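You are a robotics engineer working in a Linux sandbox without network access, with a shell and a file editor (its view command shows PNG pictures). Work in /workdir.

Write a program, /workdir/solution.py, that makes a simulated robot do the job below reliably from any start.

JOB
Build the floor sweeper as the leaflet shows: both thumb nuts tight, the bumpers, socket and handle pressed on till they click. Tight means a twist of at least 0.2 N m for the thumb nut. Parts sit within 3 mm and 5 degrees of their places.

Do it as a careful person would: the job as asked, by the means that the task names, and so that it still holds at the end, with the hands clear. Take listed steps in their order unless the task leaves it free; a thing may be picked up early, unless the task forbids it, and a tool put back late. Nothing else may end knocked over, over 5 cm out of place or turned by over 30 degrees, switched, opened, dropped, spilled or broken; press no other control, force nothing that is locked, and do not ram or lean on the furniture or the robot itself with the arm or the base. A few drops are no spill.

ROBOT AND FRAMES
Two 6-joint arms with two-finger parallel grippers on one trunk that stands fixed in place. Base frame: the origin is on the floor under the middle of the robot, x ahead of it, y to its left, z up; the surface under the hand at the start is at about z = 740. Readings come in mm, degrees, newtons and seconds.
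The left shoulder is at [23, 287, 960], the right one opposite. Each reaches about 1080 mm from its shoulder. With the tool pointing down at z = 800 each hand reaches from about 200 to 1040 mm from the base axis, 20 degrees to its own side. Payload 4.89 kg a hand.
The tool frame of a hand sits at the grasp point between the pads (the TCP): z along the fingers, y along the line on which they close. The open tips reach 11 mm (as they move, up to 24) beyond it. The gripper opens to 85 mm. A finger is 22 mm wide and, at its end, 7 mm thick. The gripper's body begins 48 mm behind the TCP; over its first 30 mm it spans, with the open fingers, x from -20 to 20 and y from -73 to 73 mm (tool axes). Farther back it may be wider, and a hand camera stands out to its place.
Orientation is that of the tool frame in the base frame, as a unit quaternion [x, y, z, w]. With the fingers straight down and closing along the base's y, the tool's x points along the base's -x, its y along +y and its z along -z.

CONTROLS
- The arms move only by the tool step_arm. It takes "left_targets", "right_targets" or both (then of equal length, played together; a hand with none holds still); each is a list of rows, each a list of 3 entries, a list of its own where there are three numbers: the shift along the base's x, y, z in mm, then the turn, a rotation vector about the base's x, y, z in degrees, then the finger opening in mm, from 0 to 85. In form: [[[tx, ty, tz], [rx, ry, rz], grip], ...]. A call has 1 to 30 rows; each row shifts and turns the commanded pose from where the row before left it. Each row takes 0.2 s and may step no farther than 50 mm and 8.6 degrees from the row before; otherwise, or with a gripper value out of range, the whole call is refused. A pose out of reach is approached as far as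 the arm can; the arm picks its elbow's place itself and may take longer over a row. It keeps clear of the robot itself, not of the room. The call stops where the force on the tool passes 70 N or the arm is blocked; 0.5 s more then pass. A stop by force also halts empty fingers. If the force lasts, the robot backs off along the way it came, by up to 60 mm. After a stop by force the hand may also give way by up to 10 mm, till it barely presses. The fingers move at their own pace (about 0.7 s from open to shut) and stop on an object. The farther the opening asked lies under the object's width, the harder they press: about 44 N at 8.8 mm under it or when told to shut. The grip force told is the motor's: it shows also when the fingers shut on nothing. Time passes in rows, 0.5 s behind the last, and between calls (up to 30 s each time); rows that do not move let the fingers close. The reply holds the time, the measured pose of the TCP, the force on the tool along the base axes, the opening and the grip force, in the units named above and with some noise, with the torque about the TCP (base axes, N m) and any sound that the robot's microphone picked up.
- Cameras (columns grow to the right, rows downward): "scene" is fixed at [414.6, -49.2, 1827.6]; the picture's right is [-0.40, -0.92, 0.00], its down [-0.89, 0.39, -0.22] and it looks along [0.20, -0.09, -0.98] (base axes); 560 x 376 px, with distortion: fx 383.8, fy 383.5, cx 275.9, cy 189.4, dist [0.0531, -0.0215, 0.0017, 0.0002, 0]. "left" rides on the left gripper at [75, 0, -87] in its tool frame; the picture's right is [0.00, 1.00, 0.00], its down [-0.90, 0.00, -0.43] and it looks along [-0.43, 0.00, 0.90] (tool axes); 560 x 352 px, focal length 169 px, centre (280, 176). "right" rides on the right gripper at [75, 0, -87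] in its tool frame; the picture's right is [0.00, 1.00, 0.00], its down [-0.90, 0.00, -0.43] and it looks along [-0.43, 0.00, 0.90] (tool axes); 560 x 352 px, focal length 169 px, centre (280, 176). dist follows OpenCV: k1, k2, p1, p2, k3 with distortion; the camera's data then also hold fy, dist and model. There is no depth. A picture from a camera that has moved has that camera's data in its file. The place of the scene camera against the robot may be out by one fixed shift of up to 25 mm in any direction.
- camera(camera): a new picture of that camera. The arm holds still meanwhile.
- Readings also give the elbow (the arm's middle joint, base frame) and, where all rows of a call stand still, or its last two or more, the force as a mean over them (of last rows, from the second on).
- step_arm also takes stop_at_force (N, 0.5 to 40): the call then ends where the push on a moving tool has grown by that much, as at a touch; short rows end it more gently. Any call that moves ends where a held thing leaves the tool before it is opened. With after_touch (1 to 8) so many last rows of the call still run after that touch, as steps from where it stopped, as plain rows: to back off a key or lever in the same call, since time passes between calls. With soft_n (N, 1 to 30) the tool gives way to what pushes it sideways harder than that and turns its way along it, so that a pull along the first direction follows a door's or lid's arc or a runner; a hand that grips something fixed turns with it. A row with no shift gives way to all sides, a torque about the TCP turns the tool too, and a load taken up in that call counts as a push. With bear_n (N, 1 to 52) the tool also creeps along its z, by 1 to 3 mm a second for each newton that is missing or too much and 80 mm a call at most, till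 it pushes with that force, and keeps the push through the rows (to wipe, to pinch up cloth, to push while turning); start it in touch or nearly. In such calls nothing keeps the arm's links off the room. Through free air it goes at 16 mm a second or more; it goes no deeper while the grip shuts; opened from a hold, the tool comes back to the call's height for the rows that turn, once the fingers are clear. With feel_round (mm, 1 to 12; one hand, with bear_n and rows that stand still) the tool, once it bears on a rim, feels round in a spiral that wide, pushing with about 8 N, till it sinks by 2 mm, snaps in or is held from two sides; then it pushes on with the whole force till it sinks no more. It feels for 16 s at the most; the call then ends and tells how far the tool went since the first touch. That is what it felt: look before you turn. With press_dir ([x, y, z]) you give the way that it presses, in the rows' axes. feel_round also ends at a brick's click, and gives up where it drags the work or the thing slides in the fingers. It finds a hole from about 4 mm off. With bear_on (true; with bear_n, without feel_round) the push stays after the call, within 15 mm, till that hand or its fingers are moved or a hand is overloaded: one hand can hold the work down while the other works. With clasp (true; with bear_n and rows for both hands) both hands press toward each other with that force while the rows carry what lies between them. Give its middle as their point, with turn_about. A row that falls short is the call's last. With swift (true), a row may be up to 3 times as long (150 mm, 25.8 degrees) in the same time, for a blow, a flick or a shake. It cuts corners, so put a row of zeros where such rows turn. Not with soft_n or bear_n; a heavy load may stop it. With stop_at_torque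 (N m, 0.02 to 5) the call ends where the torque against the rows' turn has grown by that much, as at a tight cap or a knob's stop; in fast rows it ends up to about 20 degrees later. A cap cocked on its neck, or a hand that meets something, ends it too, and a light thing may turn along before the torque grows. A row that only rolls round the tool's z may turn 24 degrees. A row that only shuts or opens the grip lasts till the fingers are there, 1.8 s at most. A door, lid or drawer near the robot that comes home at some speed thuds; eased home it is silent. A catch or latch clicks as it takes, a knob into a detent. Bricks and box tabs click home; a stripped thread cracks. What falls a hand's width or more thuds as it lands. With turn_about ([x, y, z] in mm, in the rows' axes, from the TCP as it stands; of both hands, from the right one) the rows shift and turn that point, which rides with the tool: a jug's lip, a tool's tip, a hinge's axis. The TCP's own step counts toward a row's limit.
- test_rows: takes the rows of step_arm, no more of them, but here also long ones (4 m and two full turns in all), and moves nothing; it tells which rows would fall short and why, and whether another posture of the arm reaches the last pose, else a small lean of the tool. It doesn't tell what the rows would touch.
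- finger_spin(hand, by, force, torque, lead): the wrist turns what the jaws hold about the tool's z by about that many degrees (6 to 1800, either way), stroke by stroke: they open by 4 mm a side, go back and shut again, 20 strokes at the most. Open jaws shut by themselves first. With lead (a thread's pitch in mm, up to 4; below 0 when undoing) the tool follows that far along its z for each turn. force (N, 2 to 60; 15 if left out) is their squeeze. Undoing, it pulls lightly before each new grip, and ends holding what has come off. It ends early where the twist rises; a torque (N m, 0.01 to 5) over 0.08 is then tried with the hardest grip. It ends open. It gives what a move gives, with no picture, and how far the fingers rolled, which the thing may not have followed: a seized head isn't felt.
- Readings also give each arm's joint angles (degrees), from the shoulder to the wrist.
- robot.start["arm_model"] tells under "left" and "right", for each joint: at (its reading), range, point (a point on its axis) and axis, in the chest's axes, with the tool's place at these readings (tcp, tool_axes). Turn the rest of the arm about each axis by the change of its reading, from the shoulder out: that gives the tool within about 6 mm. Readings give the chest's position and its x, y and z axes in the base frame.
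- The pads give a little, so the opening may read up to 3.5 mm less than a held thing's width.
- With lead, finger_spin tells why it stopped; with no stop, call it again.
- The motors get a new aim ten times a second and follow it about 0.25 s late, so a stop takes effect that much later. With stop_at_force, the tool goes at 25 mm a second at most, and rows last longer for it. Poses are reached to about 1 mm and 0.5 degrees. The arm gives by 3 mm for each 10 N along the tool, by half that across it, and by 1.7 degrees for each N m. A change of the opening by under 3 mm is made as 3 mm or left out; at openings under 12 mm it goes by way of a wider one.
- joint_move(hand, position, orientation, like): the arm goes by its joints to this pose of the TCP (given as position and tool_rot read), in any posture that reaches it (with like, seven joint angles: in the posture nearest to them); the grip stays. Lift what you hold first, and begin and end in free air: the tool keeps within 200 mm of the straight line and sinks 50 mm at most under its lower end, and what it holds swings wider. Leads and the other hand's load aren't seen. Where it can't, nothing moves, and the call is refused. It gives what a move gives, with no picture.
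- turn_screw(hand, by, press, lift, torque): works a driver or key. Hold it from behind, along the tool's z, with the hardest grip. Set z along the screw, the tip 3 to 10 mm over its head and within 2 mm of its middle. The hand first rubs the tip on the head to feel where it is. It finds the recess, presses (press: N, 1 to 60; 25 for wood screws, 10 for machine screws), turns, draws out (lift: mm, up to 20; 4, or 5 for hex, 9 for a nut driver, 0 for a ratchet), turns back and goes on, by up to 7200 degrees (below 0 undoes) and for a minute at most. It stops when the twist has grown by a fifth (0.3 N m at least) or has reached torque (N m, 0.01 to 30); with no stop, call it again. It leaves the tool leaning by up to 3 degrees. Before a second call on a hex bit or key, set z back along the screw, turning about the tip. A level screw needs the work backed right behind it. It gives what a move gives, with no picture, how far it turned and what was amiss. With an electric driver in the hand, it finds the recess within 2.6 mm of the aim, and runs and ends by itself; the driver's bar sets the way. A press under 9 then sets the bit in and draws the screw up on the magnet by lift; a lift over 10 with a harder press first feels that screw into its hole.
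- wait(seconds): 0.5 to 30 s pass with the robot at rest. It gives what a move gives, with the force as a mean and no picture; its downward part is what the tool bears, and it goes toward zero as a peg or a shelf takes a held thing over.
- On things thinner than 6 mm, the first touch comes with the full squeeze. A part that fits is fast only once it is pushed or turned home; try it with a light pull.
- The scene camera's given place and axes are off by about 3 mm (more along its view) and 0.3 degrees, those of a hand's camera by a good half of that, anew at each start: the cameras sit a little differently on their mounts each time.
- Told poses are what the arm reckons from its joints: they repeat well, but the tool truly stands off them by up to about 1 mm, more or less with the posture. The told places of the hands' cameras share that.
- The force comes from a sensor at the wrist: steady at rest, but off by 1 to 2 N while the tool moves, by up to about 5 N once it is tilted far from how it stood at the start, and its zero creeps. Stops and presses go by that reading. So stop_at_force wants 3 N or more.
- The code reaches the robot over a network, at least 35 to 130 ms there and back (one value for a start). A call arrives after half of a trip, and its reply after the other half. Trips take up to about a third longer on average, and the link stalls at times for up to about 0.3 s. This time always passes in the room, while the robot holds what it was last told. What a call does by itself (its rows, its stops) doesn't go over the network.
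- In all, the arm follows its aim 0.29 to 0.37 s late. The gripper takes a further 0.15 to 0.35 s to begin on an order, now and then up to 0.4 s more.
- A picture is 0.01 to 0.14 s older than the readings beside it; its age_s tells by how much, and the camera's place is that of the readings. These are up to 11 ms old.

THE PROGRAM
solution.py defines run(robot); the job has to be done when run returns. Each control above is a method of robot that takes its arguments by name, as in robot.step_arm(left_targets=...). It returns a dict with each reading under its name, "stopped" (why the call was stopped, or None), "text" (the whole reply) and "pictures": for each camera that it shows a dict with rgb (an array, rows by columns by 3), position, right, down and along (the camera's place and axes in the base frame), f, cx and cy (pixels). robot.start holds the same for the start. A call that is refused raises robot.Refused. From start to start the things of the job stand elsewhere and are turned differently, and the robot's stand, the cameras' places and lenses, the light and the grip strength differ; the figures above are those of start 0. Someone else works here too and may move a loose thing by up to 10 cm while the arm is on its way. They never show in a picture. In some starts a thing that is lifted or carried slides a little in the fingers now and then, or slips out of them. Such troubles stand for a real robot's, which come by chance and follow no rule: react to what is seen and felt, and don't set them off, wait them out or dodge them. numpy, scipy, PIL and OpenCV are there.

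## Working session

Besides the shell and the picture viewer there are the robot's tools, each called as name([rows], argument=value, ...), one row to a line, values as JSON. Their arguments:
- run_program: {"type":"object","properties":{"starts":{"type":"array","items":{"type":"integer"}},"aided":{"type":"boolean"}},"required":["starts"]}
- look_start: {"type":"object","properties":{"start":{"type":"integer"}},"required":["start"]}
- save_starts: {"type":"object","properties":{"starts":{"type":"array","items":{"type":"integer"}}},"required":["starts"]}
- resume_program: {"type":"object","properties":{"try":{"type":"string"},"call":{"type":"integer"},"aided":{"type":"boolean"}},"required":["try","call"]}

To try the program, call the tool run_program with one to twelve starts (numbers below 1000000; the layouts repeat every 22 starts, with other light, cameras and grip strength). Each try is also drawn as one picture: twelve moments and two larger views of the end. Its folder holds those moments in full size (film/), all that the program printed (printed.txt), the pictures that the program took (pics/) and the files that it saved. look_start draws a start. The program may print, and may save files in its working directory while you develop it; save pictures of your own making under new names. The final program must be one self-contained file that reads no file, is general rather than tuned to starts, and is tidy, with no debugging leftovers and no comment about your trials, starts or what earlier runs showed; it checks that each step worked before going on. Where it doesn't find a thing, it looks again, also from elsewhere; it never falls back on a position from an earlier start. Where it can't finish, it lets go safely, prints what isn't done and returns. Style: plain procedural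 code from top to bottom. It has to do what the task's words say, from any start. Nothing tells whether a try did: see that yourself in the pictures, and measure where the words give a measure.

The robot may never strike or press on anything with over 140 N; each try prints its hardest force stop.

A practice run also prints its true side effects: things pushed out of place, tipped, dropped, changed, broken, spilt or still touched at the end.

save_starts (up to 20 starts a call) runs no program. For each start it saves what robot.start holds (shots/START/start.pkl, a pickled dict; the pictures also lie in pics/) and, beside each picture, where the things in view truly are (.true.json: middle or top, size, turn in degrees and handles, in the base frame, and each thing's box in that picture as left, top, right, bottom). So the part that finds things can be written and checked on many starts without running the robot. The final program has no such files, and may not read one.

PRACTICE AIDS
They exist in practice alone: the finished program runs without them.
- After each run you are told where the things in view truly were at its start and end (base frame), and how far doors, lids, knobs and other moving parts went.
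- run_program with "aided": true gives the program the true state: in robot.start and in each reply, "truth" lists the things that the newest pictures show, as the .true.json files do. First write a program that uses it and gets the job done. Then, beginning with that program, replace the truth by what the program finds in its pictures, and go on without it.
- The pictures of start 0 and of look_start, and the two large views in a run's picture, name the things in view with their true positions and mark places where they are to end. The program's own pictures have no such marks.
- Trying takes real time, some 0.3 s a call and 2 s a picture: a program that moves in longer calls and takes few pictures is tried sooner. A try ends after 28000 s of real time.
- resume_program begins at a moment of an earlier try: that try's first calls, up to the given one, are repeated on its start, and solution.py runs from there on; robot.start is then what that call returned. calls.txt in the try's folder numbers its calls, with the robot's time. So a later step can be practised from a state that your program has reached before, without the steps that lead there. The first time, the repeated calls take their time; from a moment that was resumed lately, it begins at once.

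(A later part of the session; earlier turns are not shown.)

View /workdir/runs/013_start7/film.png

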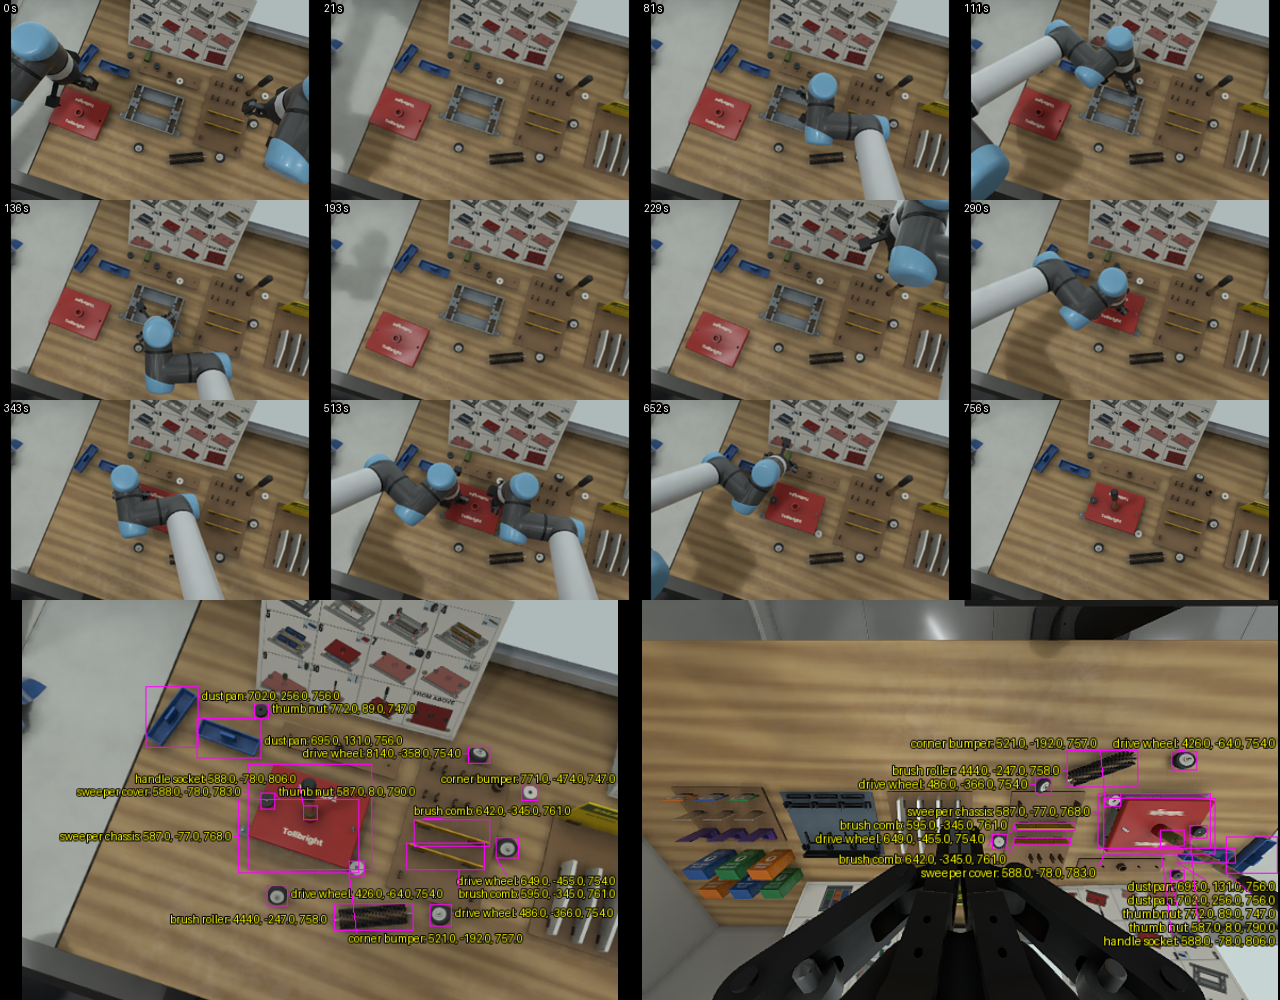

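```bash
cd /workdir && for s in 6 ; do echo == $s; W=200 ./lg 013_start$s | grep -v -E "cand|pick option|route|found|pattern|under" | awk '/STATE bumper/{p=1} p'; done; echo == 11;  W=200 ./lg 013_start11 | grep -v under; cat t11.py; cat sm.py
```

```text
== 6
[182 618s] STATE bumper
[187 633s] refind socket [415.86 -45.78 752.31] [-0.84 -0.55 -0. ] (0.84 0.83 0.89) moved 1.18
[189 642s] take socket [ 0.08 0.45 0.26 -0.05 0.11 -0.03] 0.41
[197 652s] hold socket [-0.45 0. -0.45 0.04 -1.02 0.07] 0.10 0.12 0 False
[197 652s] placing right 1.66 0.00
[200 662s] hold socket [ 3.35 0.15 9.18 0.14 23.25 0.24] 0.26 0.31 7 True
[200 662s] follow cover [ 0.8 -2.55 0.19 0. 0. -0.8 ] 0.89
[203 667s] hold socket [ 0.11 -0.04 0.09 -0.04 -0.38 -0.03] 0.48 0.53 0 True
[203 667s] follow cover [-0.42 0.7 0.27 0. -0. 0.16] 0.95
[207 673s] lowered socket 0 [ 0.3 0.07 13.25 0.02 0.03 -0.18] 0.00 [-1.9 -2. -0.6]
[211 683s] touch socket -5.64 [ 0. 0. -1.]
[211 683s] TROUBLE socket the socket does not stand in its seat
[216 690s] refind socket [663.35 -96.43 775.23] [0.03 0.42 0.91] (0.00 0.00 0.00) moved 36.61
[246 760s] refind socket [630.05 -4.7 795.6 ] [ 0.65 -0.76 -0. ] (0.70 0.69 0.00) moved 0.90
[249 772s] take socket [ 0.18 0.32 0.03 -0.03 -0.04 0.06] 0.81
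[257 783s] hold socket [ 0.19 0.07 0.31 -0.05 -0.49 0.08] 0.77 0.84 0 True
[257 783s] placing right 1.61 0.00
[259 790s] hold socket [ 0.04 0.12 0.27 -0.15 -0.44 0.25] 0.37 0.41 0 False
[259 790s] follow cover [-0.3 -0.29 -0.52 -0. -0. -0.01] 0.80
[262 794s] hold socket [-0.05 0.12 0.02 -0.15 0.04 0.25] 0.20 0.21 0 False
[262 794s] follow cover [ 0.1 0.25 -0.22 0. -0. 0.46] 0.73
[266 801s] lowered socket 0 [-0.2 -0.26 0.91 -0.14 -0.03 0.16] 0.00 [-1.2 0.1 3.2]
[270 812s] touch socket 0.76 [ 0. 0. -1.]
[272 815s] pressed socket 28 -0.64 True
[273 816s] STATE socket
[277 824s] refind handle [ 812.03 -410.83 748.04] [ 0. -0. 1.] (0.65 0.65 0.67) moved 1.60
[279 829s] take handle [-0.42 0.07 0.14 -0.18 0.24 0.01] 0.55
[287 840s] hold handle [ 0.48 0.47 -0.3 -0.11 0.12 0. ] 0.63 0.65 0 True
[287 840s] placing right 0.03 0.00
[289 844s] hold handle [-3.82 -0.56 -0.7 0.19 -1.03 0. ] 0.29 0.39 0 False
[289 844s] follow cover [-0.68 0.33 0.4 0. -0. -0.28] 0.86
[292 849s] hold handle [ 3.02 0.95 -0.08 -0.25 0.92 -0. ] 0.31 0.34 0 False
[292 849s] follow cover [ 0.72 -0.15 0.26 0. 0. 0.05] 0.92
[296 856s] lowered handle 0 [ 0.01 0.33 1.95 -0.04 0.26 0.22] 0.00 [ 0.1 -0.2 0.9]
[300 863s] touch handle 2.76 [ 0. 0. -1.]
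[301 865s] pressed handle 15 1.66 True
[302 866s] STATE handle
[303 872s] STATE end
== 11
[24 46s] pattern 0.96 [822. -36. 740.]
[24 46s] pattern 1.47 [ 594. -296. 740.]
[24 46s] pattern 1.34 [714. -50. 740.]
[28 84s] refind chassis [580.1 -45.65 735.16] [0. 0. 1.] (0.73 0.73 0.83) moved 1.69
[49 152s] mounts ([ 1.62 0.68 -0.31 0.01 0.14 -0.05] [ 0.34 2.93 -0.02 -0.16 -0.01 -0.15]) [579.17 -45.85 740. ]
[49 152s] STATE stock
[56 177s] refind cover [505.83 214.76 740.2 ] [0. 0. 1.] (0.22 0.83 0.94) moved 1.09
[58 185s] take cover [-0.72 0.23 0.56 -0.14 0.15 -0.01] 0.87
[66 195s] hold cover [ 0.49 0.1 0.45 0.24 -0.19 0.2 ] 0.76 0.89 0 True
[66 195s] placing left 0.02 0.00
[69 203s] hold cover [-0.27 0.16 -0.39 -0.04 -0.15 0.05] 0.82 0.88 0 False
[69 203s] follow chassis [ 0.32 -0.17 0.02 -0. -0. -0.09] 0.83
[72 207s] hold cover [-0.46 -0.05 -0.63 -0.18 -0.32 -0.02] 0.76 0.85 0 False
[72 207s] follow chassis [ 0.09 0.08 0. 0. -0. -0.08] 0.48
[76 214s] lowered cover 0 [-0.3 -0.14 -0.33 0.1 0.02 -0.08] 0.00 [ 0.5 -0.1 2.1]
[80 221s] touch cover -0.83 [ 0. 0. -1.]
[81 222s] STATE cover
[86 238s] refind nut [397.75 -55.04 751.37] [-0.05 -0.02 -1. ] (0.66 0.68 0.42) moved 2.56
[89 249s] take nut [ 0.22 0.26 -0.02 0.01 -0.05 0. ] 0.66
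[97 258s] hold nut [-0.15 0.08 -0.07 -0.03 -0.41 0. ] 0.36 0.38 0 True
[97 258s] placing right inf None
[97 258s] handover 85 [ 452.13 -86.72 1022.41] [-0.14 0.92 -0.36] [ 0.13 -0.92 0.37]
[100 267s] hold nut [-0.6 0.02 0.14 -0.02 0.39 -0. ] 0.48 0.57 0 True
[104 288s] take nut [-0.22 -0.02 0.01 -0.02 0.02 0.04] 0.36
[109 294s] TROUBLE nut the fingers met something on the way to the nut
[109 294s] NO ROUTE left [ 445.8 -47.3 1007.3] [ 400. 560. 1090.] (8.26 30.00)
[113 305s] hold nut [-0.32 0.08 0.08 -0.04 -0.49 0. ] 0.57 0.60 0 True
[113 305s] placing right inf None
[113 305s] handover 74 [525.67 147.47 986.81] [-0.3 0.87 -0.39] [ 0.29 -0.87 0.39]
[113 305s] NO ROUTE right [421.84 -75.38 796.89] [525.67 147.47 986.81] (28.66 -28.32)
[113 305s] TROUBLE nut no way leads to where the hands meet
[120 337s] TROUBLE nut Traceback (most recent call last):
 File "solution.py", line 1965, in persevere
 action()
 ~~~~~~^^
 File "solution.py", line 1926, in add_part
 hand, seat, rise = fetch(hand, thing, seat)
 ~~~~~^^^^^^^^^^^^^^^^^^^
 File "solution.py", line 1726, in fetch
 park(other(hand))
 ~~~~^^^^^^^^^^^^^
 File "solution.py", line 1178, in park
 return apart(ARMS[hand]["tool"], goal)[0] < 70 or travel(hand, goal)
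 ~~~~~~^^^^^^^^^^^^
 File "solution.py", line 1172, in travel
 glide(hand, [goal])
 ~~~~~^^^^^^^^^^^^^^
 File "solution.py", line 1085, in glide
 stopped = send(hand, tools, grip)["stopped"]
 ~~~~^^^^^^^^^^^^^^^^^^^
 File "solution.py", line 1072, in send
 reply = take_readings(ROBOT["link"].step_arm(**{f"{hand}_targets": rows}, **options))
 ~~~~~~~~~~~~~~~~~~~~~~^^^^^^^^^^^^^^^^^^^^^^^^^^^^^^^^^^^^^^^^
 File "solution.py", line 2018, in f
 r = getattr(s.r, name)(**k)
 ~~~~~~~~~~~~^^
Refused: row 25 steps farther than a row can; nothing moved

[122 343s] NO ROUTE left [ 480.72 150.43 1039.8 ] [ 400. 560. 1090.] (-150.00 30.00)
[127 355s] STATE nut
[127 355s] NO ROUTE left [ 480.72 150.43 1039.8 ] [484.52 38.43 821.99] (-150.00 13.33)
[127 355s] NO ROUTE left [ 480.72 150.43 1039.8 ] [487.79 68.35 822.47] (-150.00 15.13)
[127 355s] NO ROUTE left [ 480.72 150.43 1039.8 ] [487.45 -7.9 815.66] (-150.00 15.52)
[127 355s] NO ROUTE left [ 480.72 150.43 1039.8 ] [466.14 -16.48 802.88] (-150.00 22.17)
[127 355s] NO ROUTE left [ 480.72 150.43 1039.8 ] [474.3 -3.37 805.61] (-150.00 8.45)
[127 355s] NO ROUTE left [ 480.72 150.43 1039.8 ] [500.91 33.88 816.09] (-150.00 8.56)
[127 355s] NO ROUTE left [ 480.72 150.43 1039.8 ] [ 479.9 150.4 1100. ] (-150.00 -150.00)
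[128 362s] NO ROUTE left [ 480.72 150.43 1039.8 ] [ 526.2 400.14 1100. ] (-150.00 30.00)
[128 362s] NO ROUTE left [ 480.72 150.43 1039.8 ] [ 534.12 97.07 1100. ] (-150.00 30.00)
[128 362s] NO ROUTE left [ 480.72 150.43 1039.8 ] [ 712.06 119.68 1100. ] (-150.00 30.00)
[128 362s] NO ROUTE left [ 480.72 150.43 1039.8 ] [ 783.49 305.58 1100. ] (-150.00 30.00)
[128 362s] NO ROUTE left [ 480.72 150.43 1039.8 ] [ 798.53 435.4 1100. ] (-150.00 30.00)
[128 362s] NO ROUTE left [ 480.72 150.43 1039.8 ] [ 400. 560. 1090.] (-150.00 30.00)
[139 402s] NO ROUTE left [ 480.72 150.43 1039.8 ] [476.78 11.92 820.34] (-150.00 18.05)
[139 402s] NO ROUTE left [ 480.72 150.43 1039.8 ] [490.28 54.59 822.14] (-150.00 15.09)
[139 402s] NO ROUTE left [ 480.72 150.43 1039.8 ] [493.43 -43.04 821.85] (-150.00 16.32)
[139 402s] NO ROUTE left [ 480.72 150.43 1039.8 ] [465.12 -5.2 802.31] (-150.00 10.21)
[139 402s] NO ROUTE left [ 480.72 150.43 1039.8 ] [477.17 -0.53 819.19] (-150.00 16.77)
[139 402s] NO ROUTE left [ 480.72 150.43 1039.8 ] [464.38 13.5 813.08] (-150.00 23.67)
[139 402s] NO ROUTE left [ 480.72 150.43 1039.8 ] [793.77 70.81 807.69] (-150.00 24.75)
[139 402s] NO ROUTE left [ 480.72 150.43 1039.8 ] [804.19 76.41 822.15] (-150.00 28.50)
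[139 402s] NO ROUTE left [ 480.72 150.43 1039.8 ] [805.44 73.23 812.88] (-150.00 24.71)
[139 402s] NO ROUTE left [ 480.72 150.43 1039.8 ] [805.87 34.67 829.5 ] (-150.00 30.00)
[139 402s] NO ROUTE left [ 480.72 150.43 1039.8 ] [779.91 78.32 827.37] (-150.00 27.97)
[139 402s] NO ROUTE left [ 480.72 150.43 1039.8 ] [792.1 96.63 806.43] (-150.00 21.41)
[139 402s] NO ROUTE left [ 480.72 150.43 1039.8 ] [ 479.9 150.4 1100. ] (-150.00 -150.00)
[140 412s] NO ROUTE left [ 480.72 150.43 1039.8 ] [ 500.63 382.46 1100. ] (-150.00 30.00)
[140 412s] NO ROUTE left [ 480.72 150.43 1039.8 ] [ 512.42 99.94 1100. ] (-150.00 30.00)
[140 412s] NO ROUTE left [ 480.72 150.43 1039.8 ] [ 752.21 118.38 1100. ] (-150.00 30.00)
[140 412s] NO ROUTE left [ 480.72 150.43 1039.8 ] [ 748.49 288.94 1100. ] (-150.00 30.00)
[140 412s] NO ROUTE left [ 480.72 150.43 1039.8 ] [ 751.77 439.34 1100. ] (-150.00 30.00)
[140 412s] NO ROUTE left [ 480.72 150.43 1039.8 ] [ 400. 560. 1090.] (-150.00 30.00)
[150 430s] NO ROUTE left [ 480.72 150.43 1039.8 ] [ 400. 560. 1090.] (-150.00 30.00)
[152 436s] NO ROUTE left [ 480.72 150.43 1039.8 ] [ 400. 560. 1090.] (-150.00 30.00)
[154 440s] NO ROUTE left [ 480.72 150.43 1039.8 ] [ 400. 560. 1090.] (-150.00 30.00)
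[156 443s] NO ROUTE left [ 480.72 150.43 1039.8 ] [ 400. 560. 1090.] (-150.00 30.00)
[158 447s] NO ROUTE left [ 480.72 150.43 1039.8 ] [ 400. 560. 1090.] (-150.00 30.00)
[160 453s] NO ROUTE left [ 480.72 150.43 1039.8 ] [ 400. 560. 1090.] (-150.00 30.00)
[162 459s] NO ROUTE left [ 480.72 150.43 1039.8 ] [ 400. 560. 1090.] (-150.00 30.00)
[165 468s] NO ROUTE left [ 480.72 150.43 1039.8 ] [ 400. 560. 1090.] (-150.00 30.00)
[167 471s] NO ROUTE left [ 480.72 150.43 1039.8 ] [ 400. 560. 1090.] (-150.00 30.00)
[169 475s] NO ROUTE left [ 480.72 150.43 1039.8 ] [ 400. 560. 1090.] (-150.00 30.00)
[171 482s] NO ROUTE left [ 480.72 150.43 1039.8 ] [ 400. 560. 1090.] (-150.00 30.00)
[173 488s] NO ROUTE left [ 480.72 150.43 1039.8 ] [ 400. 560. 1090.] (-150.00 30.00)
[175 491s] NO ROUTE left [ 480.72 150.43 1039.8 ] [ 400. 560. 1090.] (-150.00 30.00)
[178 500s] NO ROUTE left [ 480.72 150.43 1039.8 ] [354.98 77.98 870.11] (-150.00 30.00)
[178 500s] NO ROUTE left [ 480.72 150.43 1039.8 ] [316.65 47.86 870.64] (-150.00 30.00)
[178 500s] NO ROUTE left [ 480.72 150.43 1039.8 ] [316.2 152.73 852.07] (-150.00 30.00)
[178 500s] NO ROUTE left [ 480.72 150.43 1039.8 ] [540.41 101.37 867.29] (-150.00 30.00)
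[178 500s] NO ROUTE left [ 480.72 150.43 1039.8 ] [493.05 106.68 857.11] (-150.00 30.00)
[178 500s] NO ROUTE left [ 480.72 150.43 1039.8 ] [540.89 112.24 880.09] (-150.00 30.00)
[178 500s] NO ROUTE left [ 480.72 150.43 1039.8 ] [695.38 72.86 866.96] (-150.00 30.00)
[178 500s] NO ROUTE left [ 480.72 150.43 1039.8 ] [687.68 71.34 858.07] (-150.00 30.00)
[178 500s] NO ROUTE left [ 480.72 150.43 1039.8 ] [668.64 114.58 862.52] (-150.00 30.00)
[178 500s] NO ROUTE left [ 480.72 150.43 1039.8 ] [360.82 266.09 886.09] (-150.00 30.00)
[178 500s] NO ROUTE left [ 480.72 150.43 1039.8 ] [336.58 265.09 867.17] (-150.00 30.00)
[178 500s] NO ROUTE left [ 480.72 150.43 1039.8 ] [356.07 248.78 886.01] (-150.00 30.00)
[178 500s] NO ROUTE left [ 480.72 150.43 1039.8 ] [531.57 275.36 865.93] (-150.00 30.00)
[178 500s] NO ROUTE left [ 480.72 150.43 1039.8 ] [547.61 263.53 855.57] (-150.00 30.00)
[178 500s] NO ROUTE left [ 480.72 150.43 1039.8 ] [520.73 254.58 863.91] (-150.00 30.00)
[178 500s] NO ROUTE left [ 480.72 150.43 1039.8 ] [691.78 312.56 855.71] (-150.00 30.00)
[178 500s] NO ROUTE left [ 480.72 150.43 1039.8 ] [698.03 243.82 856.89] (-150.00 30.00)
[178 500s] NO ROUTE left [ 480.72 150.43 1039.8 ] [694.14 296.8 880.45] (-150.00 30.00)
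[178 500s] NO ROUTE left [ 480.72 150.43 1039.8 ] [844.13 228.27 863.15] (-150.00 22.41)
[178 500s] NO ROUTE left [ 480.72 150.43 1039.8 ] [883.14 280.83 878.93] (-150.00 30.00)
[178 500s] NO ROUTE left [ 480.72 150.43 1039.8 ] [877.13 285.8 874.32] (-150.00 30.00)
[178 500s] NO ROUTE left [ 480.72 150.43 1039.8 ] [359.8 461.75 869.09] (-150.00 30.00)
[178 500s] NO ROUTE left [ 480.72 150.43 1039.8 ] [370.19 482.69 851.76] (-150.00 30.00)
[178 500s] NO ROUTE left [ 480.72 150.43 1039.8 ] [379.48 449.31 862.92] (-150.00 30.00)
[178 500s] NO ROUTE left [ 480.72 150.43 1039.8 ] [551.58 428.9 864.27] (-150.00 30.00)
[178 500s] NO ROUTE left [ 480.72 150.43 1039.8 ] [441.82 482.84 852.5 ] (-150.00 30.00)
[178 500s] NO ROUTE left [ 480.72 150.43 1039.8 ] [516.14 485.28 868.72] (-150.00 30.00)
[178 500s] NO ROUTE left [ 480.72 150.43 1039.8 ] [664.06 487.17 860.14] (-150.00 23.31)
[178 500s] NO ROUTE left [ 480.72 150.43 1039.8 ] [689.98 448.74 867.52] (-150.00 30.00)
[178 500s] NO ROUTE left [ 480.72 150.43 1039.8 ] [698.01 484.98 877.33] (-150.00 30.00)
[178 500s] NO ROUTE left [ 480.72 150.43 1039.8 ] [872.04 454.1 867.29] (-150.00 25.55)
[178 500s] NO ROUTE left [ 480.72 150.43 1039.8 ] [854.9 479.04 862.45] (-150.00 30.00)
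[178 500s] NO ROUTE left [ 480.72 150.43 1039.8 ] [855.44 478.72 867.05] (-150.00 29.40)
[178 500s] NO ROUTE left [ 480.72 150.43 1039.8 ] [486.05 -8.97 814.88] (-150.00 9.40)
[178 500s] NO ROUTE left [ 480.72 150.43 1039.8 ] [499.04 41.28 823.14] (-150.00 13.02)
[178 500s] NO ROUTE left [ 480.72 150.43 1039.8 ] [430.12 66.2 800.16] (-150.00 21.29)
[178 500s] NO ROUTE left [ 480.72 150.43 1039.8 ] [471.48 34.4 785.38] (-150.00 9.41)
[178 500s] NO ROUTE left [ 480.72 150.43 1039.8 ] [453.66 -16.26 795.51] (-150.00 12.65)
[178 500s] NO ROUTE left [ 480.72 150.43 1039.8 ] [463.49 -14.4 808.16] (-150.00 19.51)
[178 500s] TROUBLE bumper no bumper was found
[212 622s] refind bumper [449.22 16.49 747.07] [0. 0. 1.] (0.79 0.78 0.87) moved 7.68
[215 636s] take bumper [ 0.21 0.33 -0.02 -0.04 0.03 -0. ] 0.59
[221 644s] hold bumper [-0.3 -0.07 0.01 0.03 -0.49 -0. ] 0.34 0.36 0 True
[221 644s] placing left 0.18 0.00
[223 649s] hold bumper [-0.45 0.07 -0.06 -0.17 0.77 -0. ] 0.63 0.66 0 True
[223 649s] follow cover [ 0.93 -1.28 0.29 0. 0. -0.19] 0.88
[226 653s] hold bumper [ 0.09 -0.04 0.16 -0.02 0.45 -0. ] 0.68 0.69 0 True
[226 653s] follow cover [0.18 0.33 0.15 0. 0. 0.48] 0.74
[229 657s] lowered bumper 0 [-0.37 -0.52 1.37 0.17 -0.08 0.13] 0.00 [-0.5 -0.8 -0.1]
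[233 664s] touch bumper 0.96 [ 0. 0. -1.]
[235 672s] touch cover 0.17 [ 0. 0. -1.]
[238 676s] pressed bumper 28 -0.14 True
[240 680s] STATE bumper
[246 695s] refind socket [729.71 -87.46 760.11] [-0.45 0.89 0. ] (0.77 0.76 0.87) moved 3.10
[248 704s] take socket [-0.33 -0.11 0.02 -0.07 -0.03 -0.08] 0.85
[256 713s] hold socket [-0.18 0.16 -0.08 -0.13 0.03 0.22] 0.77 0.82 0 True
[256 713s] placing right 1.66 0.00
[259 722s] hold socket [-0.21 0.04 0.62 -0.04 -1.68 0.08] 0.17 0.20 0 False
[259 722s] follow cover [-1.67 -0.4 -0.31 -0. -0. -0.04] 0.79
[262 725s] hold socket [-0. -0.03 0.59 0.09 -1.37 -0.15] 0.07 0.09 0 False
[262 725s] follow cover [ 0.09 0.52 -0.42 -0. -0. -0.3 ] 0.78
[266 732s] lowered socket 0 [ 0.13 -0.59 1.17 -0.03 -0.11 -0.15] 0.00 [-2.1 1.3 -2.2]
[270 741s] touch socket 0.57 [ 0. 0. -1.]
[273 746s] pressed socket 40 -0.93 True
[274 747s] STATE socket
[278 756s] refind handle [ 764.34 -359.15 749.5 ] [-0.01 -0.01 1. ] (0.77 0.77 0.66) moved 3.80
[281 765s] take handle [ 0.3 -0.29 -0.02 -0.14 -0.32 -0.01] 0.49
[289 774s] hold handle [ 1.62 -1.22 -0.27 0.39 0.5 0. ] 0.48 0.45 0 True
[289 774s] placing right 0.02 0.00
[291 779s] hold handle [-1.91 -1.39 -0.01 0.42 -0.64 -0.01] 0.47 0.49 0 True
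[291 779s] follow cover [-0.24 -1.19 0.35 -0. -0. 0.05] 0.85
[294 782s] hold handle [ 2.77 1.33 0.06 -0.42 0.82 0.01] 0.48 0.45 0 False
[294 782s] follow cover [ 1.36 0.18 0.21 0. 0. -0.3 ] 0.90
[298 787s] lowered handle 0 [ 0.65 0.29 24.12 0.15 -0.23 -0.43] 0.00 [-0.1 0.5 0.5]
[299 804s] felt round 23.32
[301 806s] hold handle [ 4.81 1.16 -0.1 -0.35 1.51 0.02] 0.44 0.43 0 False
[301 806s] follow cover [-1.54 -0.16 0.34 0. -0. 0.21] 0.86
[305 810s] lowered handle 1 [-1.01 -0.05 23.82 -0.13 0.44 -0.42] 0.00 [-0.2 0.5 -0.1]
[306 828s] felt round 23.41
[308 829s] hold handle [ 5.57 1.64 -0.24 -0.45 1.79 0.02] 0.35 0.46 0 False
[308 829s] follow cover [ 1.36 0.39 0.19 0. -0. -0.26] 0.92
[312 834s] lowered handle 2 [ 0.22 -0.79 23.22 -0.19 -0.26 -0.04] 0.00 [-0.1 0.6 0.5]
[313 851s] felt round 22.72
[315 852s] hold handle [ 9.79 1. -0.66 -0.33 3.18 0.04] 0.36 0.56 0 True
[315 852s] follow cover [-1.28 -0.17 0.34 0. -0. 0.29] 0.87
[319 858s] lowered handle 3 [ 1.15 -1.41 2.66 -0.24 0.06 0.11] 0.00 [-1. 0.4 0.2]
[323 866s] touch handle 2.57 [ 0. 0. -1.]
[325 868s] pressed handle 28 1.37 True
[326 870s] STATE handle
[327 875s] STATE end
"""true position of held parts in the tool frame, per hold sequence"""
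from dev import *
for d in [d for p in sys.argv[1:] for d in sorted(glob.glob('runs/'+p))]:
    es=build.trace(d); V={e['n']:e for e in es if e['what']=='view'}; seq=[]; out=[]
    for e in es:
        if e['what']=='fit' and e['tag']=='take':
            if seq: out.append(seq)
            seq=[]
        if e['what']=='fit' and e['tag']=='hold':
            v=V[e['views'][0]]; m=apply(e['place'],SHAPES[e['kind']]['middle'])
            ts=[t for t in v['truth'] or [] if NAMES.get(t['name'])==e['kind']]
            if ts:
                t=min(ts,key=lambda t:np.linalg.norm(m-t['centre']))
                seq.append((e['n'],e['kind'],apply(inverse(v['tool']),t['centre']),t['tilt'],-v['tool'][2,:3]))
    for seq in out+[seq]:
        for a,b in zip(seq[:3],seq[1:3]):
            if np.linalg.norm(a[2]-b[2])>1.7: print(d[5:],a[0],b[0],a[1],b[2]-a[2],a[3],b[3],'g',a[4],b[4])
    print(d,len(out)+1)
"""sm.py run:n[:tag] ... -> overlays of the fits marked at those calls"""
from dev import *
ims=[]; size=int(os.environ.get('S',380))
for a in sys.argv[1:]:
    r,ns,*tag=a.split(':'); d=rundir(r); es=trace(d); V={e['n']:e for e in es if e['what']=='view'}
    for n in map(int,ns.split(',')):
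        if tag==['raw']: ims.append(cv2.resize(cv2.imread(V[n]['file']),None,fx=size/560,fy=size/560)); continue
        for e in es:
            if e['what']=='fit' and e['n']==n and (not tag or e['tag']==tag[0]):
                set_world(e); sh=SHAPES[e['kind']]
                me=min(things(e['kind']) or [None],key=lambda t:t and apart(t['pose'],e['place'])[0])
                for k in e['views']:
                    im=overlay(load_view(d,V[k]),sh,e['place'],bodies(me),size,int(os.environ.get('M',12)))
                    cv2.putText(im,'%s %d %s'%(r[-3:],k,e['tag']),(3,12),0,.45,(255,255,0),1); ims.append(im)
mont(ims,'v/a.png',min(len(ims),int(os.environ.get('C',4))))
```

```bash
cd /workdir && sed -i 's/| tr -s/| awk '"'"'{k=$3 $4; if (k=="NOROUTE" \&\& p==k) next; p=k; print}'"'"' | tr -s/' lg && S=320 M=40 python3 sm.py 013_start3:173,181,184:hold 013_start3:187:hold 013_start6:197,200,203:hold 013_start7:207,210,213:hold 013_start11:259,262:hold; W=260 ./lg 013_start3 173 200 all; python3 t11.py '013*'
```

```text
[173 584s] . view left
[173 584s] take socket [ 0.45 -0.3 0.35 0.08 0.08 0.11] 0.79
[174 585s] . step left 2 38.20 p (478.20 61.90 797.40) F (-0.20 -0.80 1.90) T (0.18 0.13 0.06) gap 38.40 0.10 
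[175 587s] . step left 7 38.20 {'stop_at_force': 6} p (490.30 51.00 769.00) F (-0.20 -0.90 2.00) T (0.20 0.14 0.09) gap 38.40 0.10 
[176 588s] . step left 2 38.20 p (491.20 51.90 770.10) F (0.10 -1.00 2.00) T (0.22 0.16 0.07) gap 38.40 0.00 
[177 589s] . step left 2 38.20 p (491.20 51.90 770.10) F (0.20 -1.10 1.80) T (0.23 0.18 0.07) gap 38.40 0.10 
[178 590s] . step left 2 38.20 p (491.30 52.00 770.10) F (0.30 -1.00 1.60) T (0.21 0.18 0.06) gap 38.40 0.10 
[179 592s] . step left 3 0.00 p (491.30 52.10 770.20) F (0.20 -1.10 1.90) T (0.24 0.18 0.07) gap 24.80 41.90 
[180 593s] . step left 3 0.00 p (490.90 52.70 800.30) F (0.20 -1.20 1.40) T (0.24 0.15 0.06) gap 24.80 42.50 
[181 593s] . view left
[181 593s] hold socket [-0.03 0.07 -0.04 -0.01 -0.02 -0.02] 0.16 0.17 0 False
[181 593s] placing left 1.66 0.00
[182 601s] . step left 30 0.00 p (648.70 83.10 892.50) F (-2.10 1.00 1.20) T (-0.02 -0.20 0.27) gap 24.80 42.00 
[183 603s] . step left 8 0.00 p (664.00 86.10 897.10) F (-2.20 0.80 1.00) T (-0.02 -0.17 0.28) gap 24.80 41.50 
[184 603s] . view left
[184 603s] hold socket [ 6.62 2.02 2.2 -2.74 21.43 -4.74] 0.32 0.34 7 True
[184 603s] follow cover [-1.59 1.53 0.14 -0. 0. 0.25] 0.87
[184 603s] under [0. 0. 0. 0. 0. 0.] 0.00
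[185 606s] . step left 8 0.00 p (652.00 64.30 874.40) F (-1.30 1.00 1.50) T (-0.01 -0.16 0.14) gap 24.80 41.80 
[186 607s] . step left 4 0.00 {'stop_at_force': 5} p (652.40 64.50 854.80) F (-1.50 0.60 1.30) T (0.01 -0.20 0.15) gap 24.80 41.80 
[187 607s] . view left
[187 607s] hold socket [-0.05 0.01 -0.01 0.06 -0.14 0.07] 0.51 0.50 0 True
[187 607s] follow cover [-0.12 -0.05 0.21 -0. -0. -0.15] 0.98
[187 607s] under [0. 0. 0. 0. 0. 0.] 0.00
[188 609s] . step left 2 0.00 p (652.20 64.30 852.40) F (-1.60 0.30 1.60) T (0.06 -0.20 0.14) gap 24.80 41.20 
[189 610s] . step left 2 0.00 p (652.30 64.30 852.30) F (-1.50 0.40 1.70) T (0.07 -0.19 0.15) gap 24.80 42.40 
[190 611s] . step left 8 0.00 {'stop_at_force': 6} p (652.50 64.10 851.10) F (-1.40 0.10 2.10) T (0.04 -0.16 0.13) gap 24.80 41.90 stopped in row 3 (left hand): TOUCH the tool got
[190 611s] lowered socket 0 [-0.18 -0.43 20.08 0.07 -0.01 0.19] 0.00 [-1.4 0.1 2.1]
[191 623s] . step left 4 0.00 {'bear_n': 8, 'press_dir': [0, 0, -1], 'feel_round': 3} p (658.60 74.50 836.70) F (-1.30 1.10 2.60) T (-0.02 -0.28 0.20) gap 24.80 41.80 the left tool went since the first touch: [6.0, 10.0, -14.4] | stopped in row 4 (left hand): 
[191 623s] felt round 5.28
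[192 624s] . step left 3 32.20 p (658.50 74.50 836.70) F (-2.30 0.80 1.00) T (-0.05 -0.29 0.21) gap 32.80 0.10 
[193 626s] . step left 3 32.20 p (665.40 94.10 864.50) F (-1.90 0.20 0.60) T (-0.01 -0.21 0.15) gap 32.80 0.00 
[194 630s] . step left 17 0.00 p (646.60 51.00 872.00) F (0.00 -0.40 1.10) T (0.07 0.01 0.02) gap 0.00 34.00 
[195 633s] . step left 10 0.00 {'stop_at_force': 4} p (646.40 51.10 847.50) F (-0.10 -0.60 1.50) T (0.07 0.00 0.00) gap 0.00 33.90 
[195 633s] touch socket -6.23 [ 0. 0. -1.]
[195 633s] TROUBLE socket the socket does not stand in its seat
[196 635s] . step left 9 0.00 {'stop_at_force': 15} p (646.30 51.20 887.50) F (0.10 -0.40 0.80) T (0.06 0.02 0.01) gap 0.00 34.00 
[197 637s] . step left 5 85.00 p (687.10 17.70 860.00) F (-0.60 0.20 0.80) T (-0.03 -0.08 0.00) gap 85.30 0.20 
[198 637s] . view left
[199 639s] . step left 8 85.00 p (667.40 72.80 865.20) F (-0.70 -0.50 1.00) T (0.08 -0.09 0.02) gap 85.30 0.00 
[200 639s] . view left
[200 639s] refind socket [644.58 49.18 776.27] [-0.1 -0.2 0.97] (0.00 0.00 0.00) moved 30.42
runs/013_start10 5
runs/013_start11 6
runs/013_start13 5
runs/013_start3 6
runs/013_start6 7
runs/013_start7 5
```

View /workdir/v/a.png

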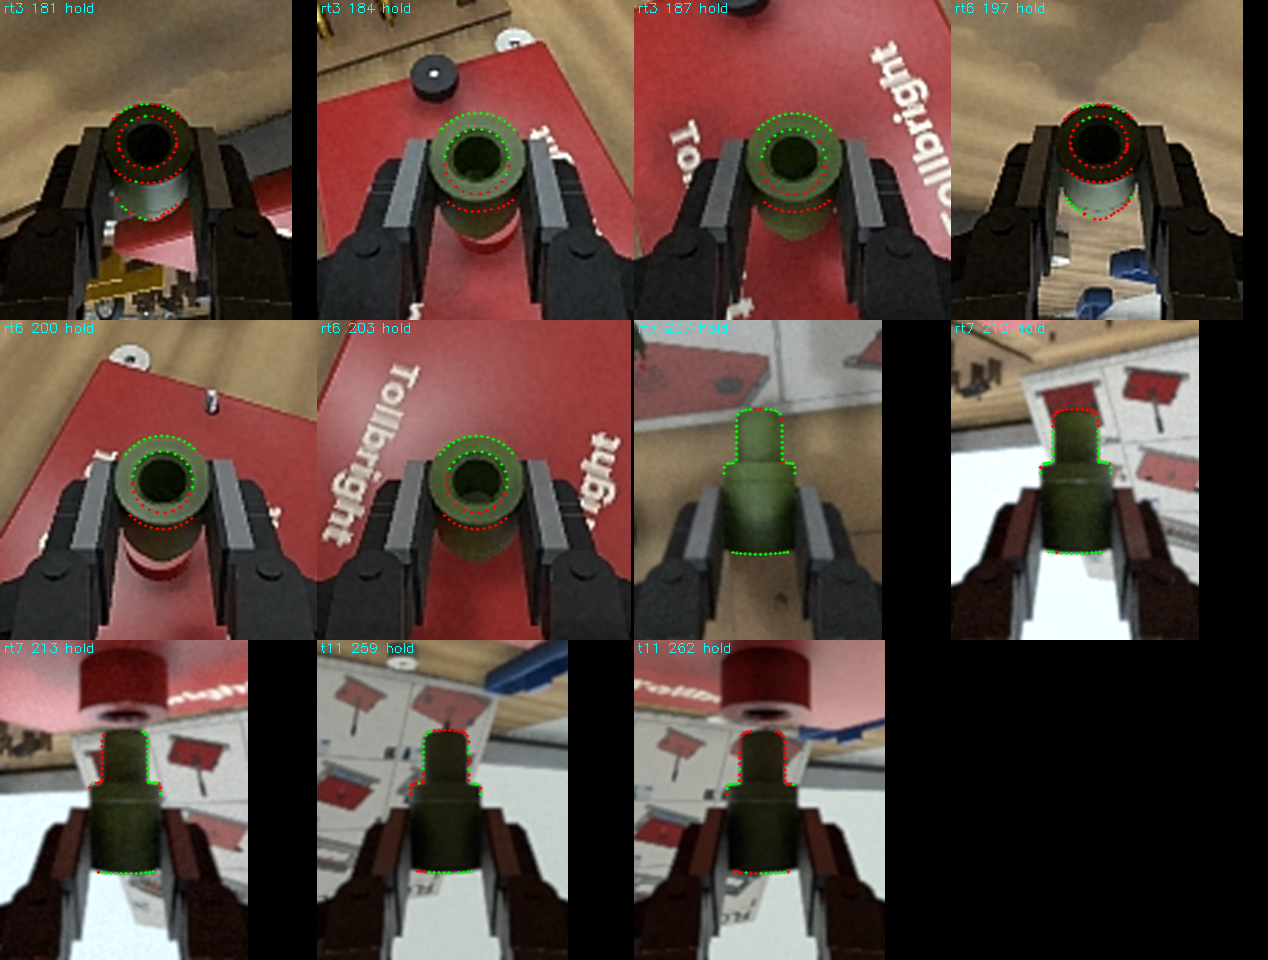

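```bash
cd /workdir && S=420 M=25 C=6 python3 sm.py 013_start11:281:take 013_start11:289,291,294,301,315:hold 013_start3:273,275,278:hold 013_start7:239,241,244:hold; W=300 ./lg 013_start11 281 320 all | grep -v -e under -e view
```

```text
[281 765s] take handle [ 0.3 -0.29 -0.02 -0.14 -0.32 -0.01] 0.49
[282 766s] . step right 2 35.60 p (760.60 -360.40 983.10) F (-0.10 0.60 -0.20) T (-0.05 -0.03 0.01) gap 36.00 0.00 
[283 768s] . step right 7 35.60 {'stop_at_force': 6} p (761.40 -360.90 949.20) F (-0.50 0.40 0.60) T (0.00 -0.06 0.00) gap 36.00 0.20 
[284 769s] . step right 2 35.60 p (761.40 -360.90 949.30) F (-0.50 0.40 0.50) T (-0.01 -0.07 0.00) gap 36.00 0.00 
[285 770s] . step right 2 35.60 p (761.40 -360.90 949.30) F (-0.50 0.40 0.40) T (-0.01 -0.07 0.00) gap 36.00 0.10 
[286 771s] . step right 2 35.60 p (761.40 -360.90 949.30) F (-0.60 0.40 0.60) T (-0.01 -0.07 0.00) gap 36.00 0.10 
[287 773s] . step right 3 0.00 p (761.40 -360.90 949.30) F (-0.50 0.20 0.70) T (0.00 -0.06 0.00) gap 22.80 44.30 
[288 774s] . step right 3 0.00 p (761.60 -360.90 979.20) F (-0.20 0.90 -1.60) T (-0.11 -0.02 -0.01) gap 22.80 44.90 
[289 774s] hold handle [ 1.62 -1.22 -0.27 0.39 0.5 0. ] 0.48 0.45 0 True
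[289 774s] placing right 0.02 0.00
[290 779s] . step right 18 0.00 p (622.90 -38.50 1079.80) F (-0.20 0.40 -0.70) T (-0.05 -0.03 0.00) gap 22.80 44.20 
[291 779s] hold handle [-1.91 -1.39 -0.01 0.42 -0.64 -0.01] 0.47 0.49 0 True
[291 779s] follow cover [-0.24 -1.19 0.35 -0. -0. 0.05] 0.85
[292 781s] . step right 5 0.00 p (579.40 -47.60 1055.00) F (-0.20 0.10 -0.90) T (0.03 -0.02 -0.01) gap 22.80 45.00 
[293 782s] . step right 4 0.00 {'stop_at_force': 5} p (579.40 -48.20 1036.00) F (-0.30 0.20 -0.30) T (-0.01 -0.05 -0.01) gap 22.80 44.60 
[294 782s] hold handle [ 2.77 1.33 0.06 -0.42 0.82 0.01] 0.48 0.45 0 False
[294 782s] follow cover [ 1.36 0.18 0.21 0. 0. -0.3 ] 0.90
[295 784s] . step right 2 0.00 p (580.90 -47.60 1032.90) F (-0.30 0.20 -0.70) T (-0.02 -0.04 0.00) gap 22.80 44.80 
[296 785s] . step right 2 0.00 p (580.80 -47.70 1033.10) F (-0.10 0.40 -0.60) T (-0.04 -0.01 -0.01) gap 22.80 44.60 
[297 786s] . step right 2 0.00 p (580.90 -47.90 1032.90) F (-0.30 0.60 -1.10) T (-0.06 -0.03 0.00) gap 22.80 45.00 
[298 787s] . step right 10 0.00 {'stop_at_force': 6} p (580.70 -48.10 1030.50) F (-0.10 0.50 0.50) T (-0.05 -0.09 -0.01) gap 22.80 45.00 stopped in row 4 (right hand): TOUCH the tool got
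[298 787s] lowered handle 0 [ 0.65 0.29 24.12 0.15 -0.23 -0.43] 0.00 [-0.1 0.5 0.5]
[299 804s] . step right 4 0.00 {'bear_n': 8, 'press_dir': [0, 0, -1], 'feel_round': 3} p (583.60 -48.40 1029.70) F (-1.10 1.10 6.10) T (-0.01 0.03 -0.04) gap 22.80 44.90 the right tool went since the first touch: [2.8, -0.2, -0.6]
[299 804s] felt round 23.32
[300 806s] . step right 2 0.00 p (583.70 -48.50 1032.40) F (-0.50 0.80 -1.50) T (-0.09 -0.06 -0.02) gap 22.80 45.20 
[301 806s] hold handle [ 4.81 1.16 -0.1 -0.35 1.51 0.02] 0.44 0.43 0 False
[301 806s] follow cover [-1.54 -0.16 0.34 0. -0. 0.21] 0.86
[302 807s] . step right 2 0.00 p (578.40 -47.50 1034.00) F (-0.20 -0.10 -1.10) T (0.05 -0.02 -0.02) gap 22.80 44.90 
[303 808s] . step right 2 0.00 p (578.50 -47.60 1033.90) F (0.00 0.20 -1.20) T (0.01 0.02 -0.02) gap 22.80 44.70 
[304 809s] . step right 2 0.00 p (578.60 -47.30 1033.30) F (0.20 0.10 -0.90) T (0.02 0.04 -0.02) gap 22.80 45.20 
[305 810s] . step right 10 0.00 {'stop_at_force': 6} p (578.50 -47.60 1030.20) F (-0.20 0.50 -0.10) T (-0.04 -0.06 -0.01) gap 22.80 44.40 stopped in row 4 (right hand): TOUCH the tool got
[305 810s] lowered handle 1 [-1.01 -0.05 23.82 -0.13 0.44 -0.42] 0.00 [-0.2 0.5 -0.1]
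[306 828s] . step right 4 0.00 {'bear_n': 8, 'press_dir': [0, 0, -1], 'feel_round': 3} p (580.40 -46.90 1029.80) F (-0.60 0.50 6.20) T (-0.18 0.04 -0.03) gap 22.80 44.60 the right tool went since the first touch: [2.0, 0.3, -0.4]
[306 828s] felt round 23.41
[307 829s] . step right 2 0.00 p (580.60 -47.30 1032.70) F (-0.80 0.20 -1.60) T (0.00 -0.09 -0.03) gap 22.80 44.90 
[308 829s] hold handle [ 5.57 1.64 -0.24 -0.45 1.79 0.02] 0.35 0.46 0 False
[308 829s] follow cover [ 1.36 0.39 0.19 0. -0. -0.26] 0.92
[309 830s] . step right 2 0.00 p (579.90 -49.10 1033.30) F (-0.80 0.30 -1.80) T (-0.01 -0.09 -0.03) gap 22.80 44.70 
[310 832s] . step right 2 0.00 p (579.90 -49.20 1033.10) F (-0.90 0.60 -1.30) T (-0.05 -0.09 -0.02) gap 22.80 45.10 
[311 832s] . step right 2 0.00 p (580.40 -48.20 1033.80) F (-0.40 0.30 -1.30) T (-0.02 -0.05 -0.02) gap 22.80 45.40 
[312 834s] . step right 10 0.00 {'stop_at_force': 6} p (580.40 -48.40 1029.60) F (-0.10 0.60 0.50) T (-0.04 -0.03 -0.01) gap 22.80 44.40 stopped in row 4 (right hand): TOUCH the tool got
[312 834s] lowered handle 2 [ 0.22 -0.79 23.22 -0.19 -0.26 -0.04] 0.00 [-0.1 0.6 0.5]
[313 851s] . step right 4 0.00 {'bear_n': 8, 'press_dir': [0, 0, -1], 'feel_round': 3} p (583.40 -48.40 1029.10) F (-0.90 0.10 8.90) T (-0.12 0.16 0.00) gap 22.80 45.30 the right tool went since the first touch: [2.7, -0.3, -0.4]
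[313 851s] felt round 22.72
[314 852s] . step right 2 0.00 p (583.20 -48.50 1032.50) F (-0.30 0.30 -1.10) T (-0.01 -0.03 0.00) gap 22.80 45.00 
[315 852s] hold handle [ 9.79 1. -0.66 -0.33 3.18 0.04] 0.36 0.56 0 True
[315 852s] follow cover [-1.28 -0.17 0.34 0. -0. 0.29] 0.87
[316 854s] . step right 2 0.00 p (578.90 -47.40 1033.00) F (-0.20 0.20 -1.10) T (-0.03 -0.03 0.00) gap 22.80 44.80 
[317 855s] . step right 2 0.00 p (579.00 -47.40 1033.10) F (-0.10 0.50 -1.00) T (-0.07 -0.01 0.00) gap 22.80 45.20 
[318 856s] . step right 2 0.00 p (578.10 -47.10 1032.80) F (-0.50 0.30 -1.00) T (-0.03 -0.07 0.00) gap 22.80 44.40 
[319 858s] . step right 10 0.00 {'stop_at_force': 6} p (578.30 -46.60 1008.60) F (-1.00 0.40 0.20) T (-0.07 -0.11 -0.01) gap 22.80 44.80 stopped in row 10 (right hand): TOUCH the tool got
[319 858s] lowered handle 3 [ 1.15 -1.41 2.66 -0.24 0.06 0.11] 0.00 [-1. 0.4 0.2]
[320 860s] . step right 3 29.60 p (578.30 -46.60 1008.70) F (-1.00 0.60 -0.10) T (-0.06 -0.14 -0.01) gap 29.60 0.00 
```

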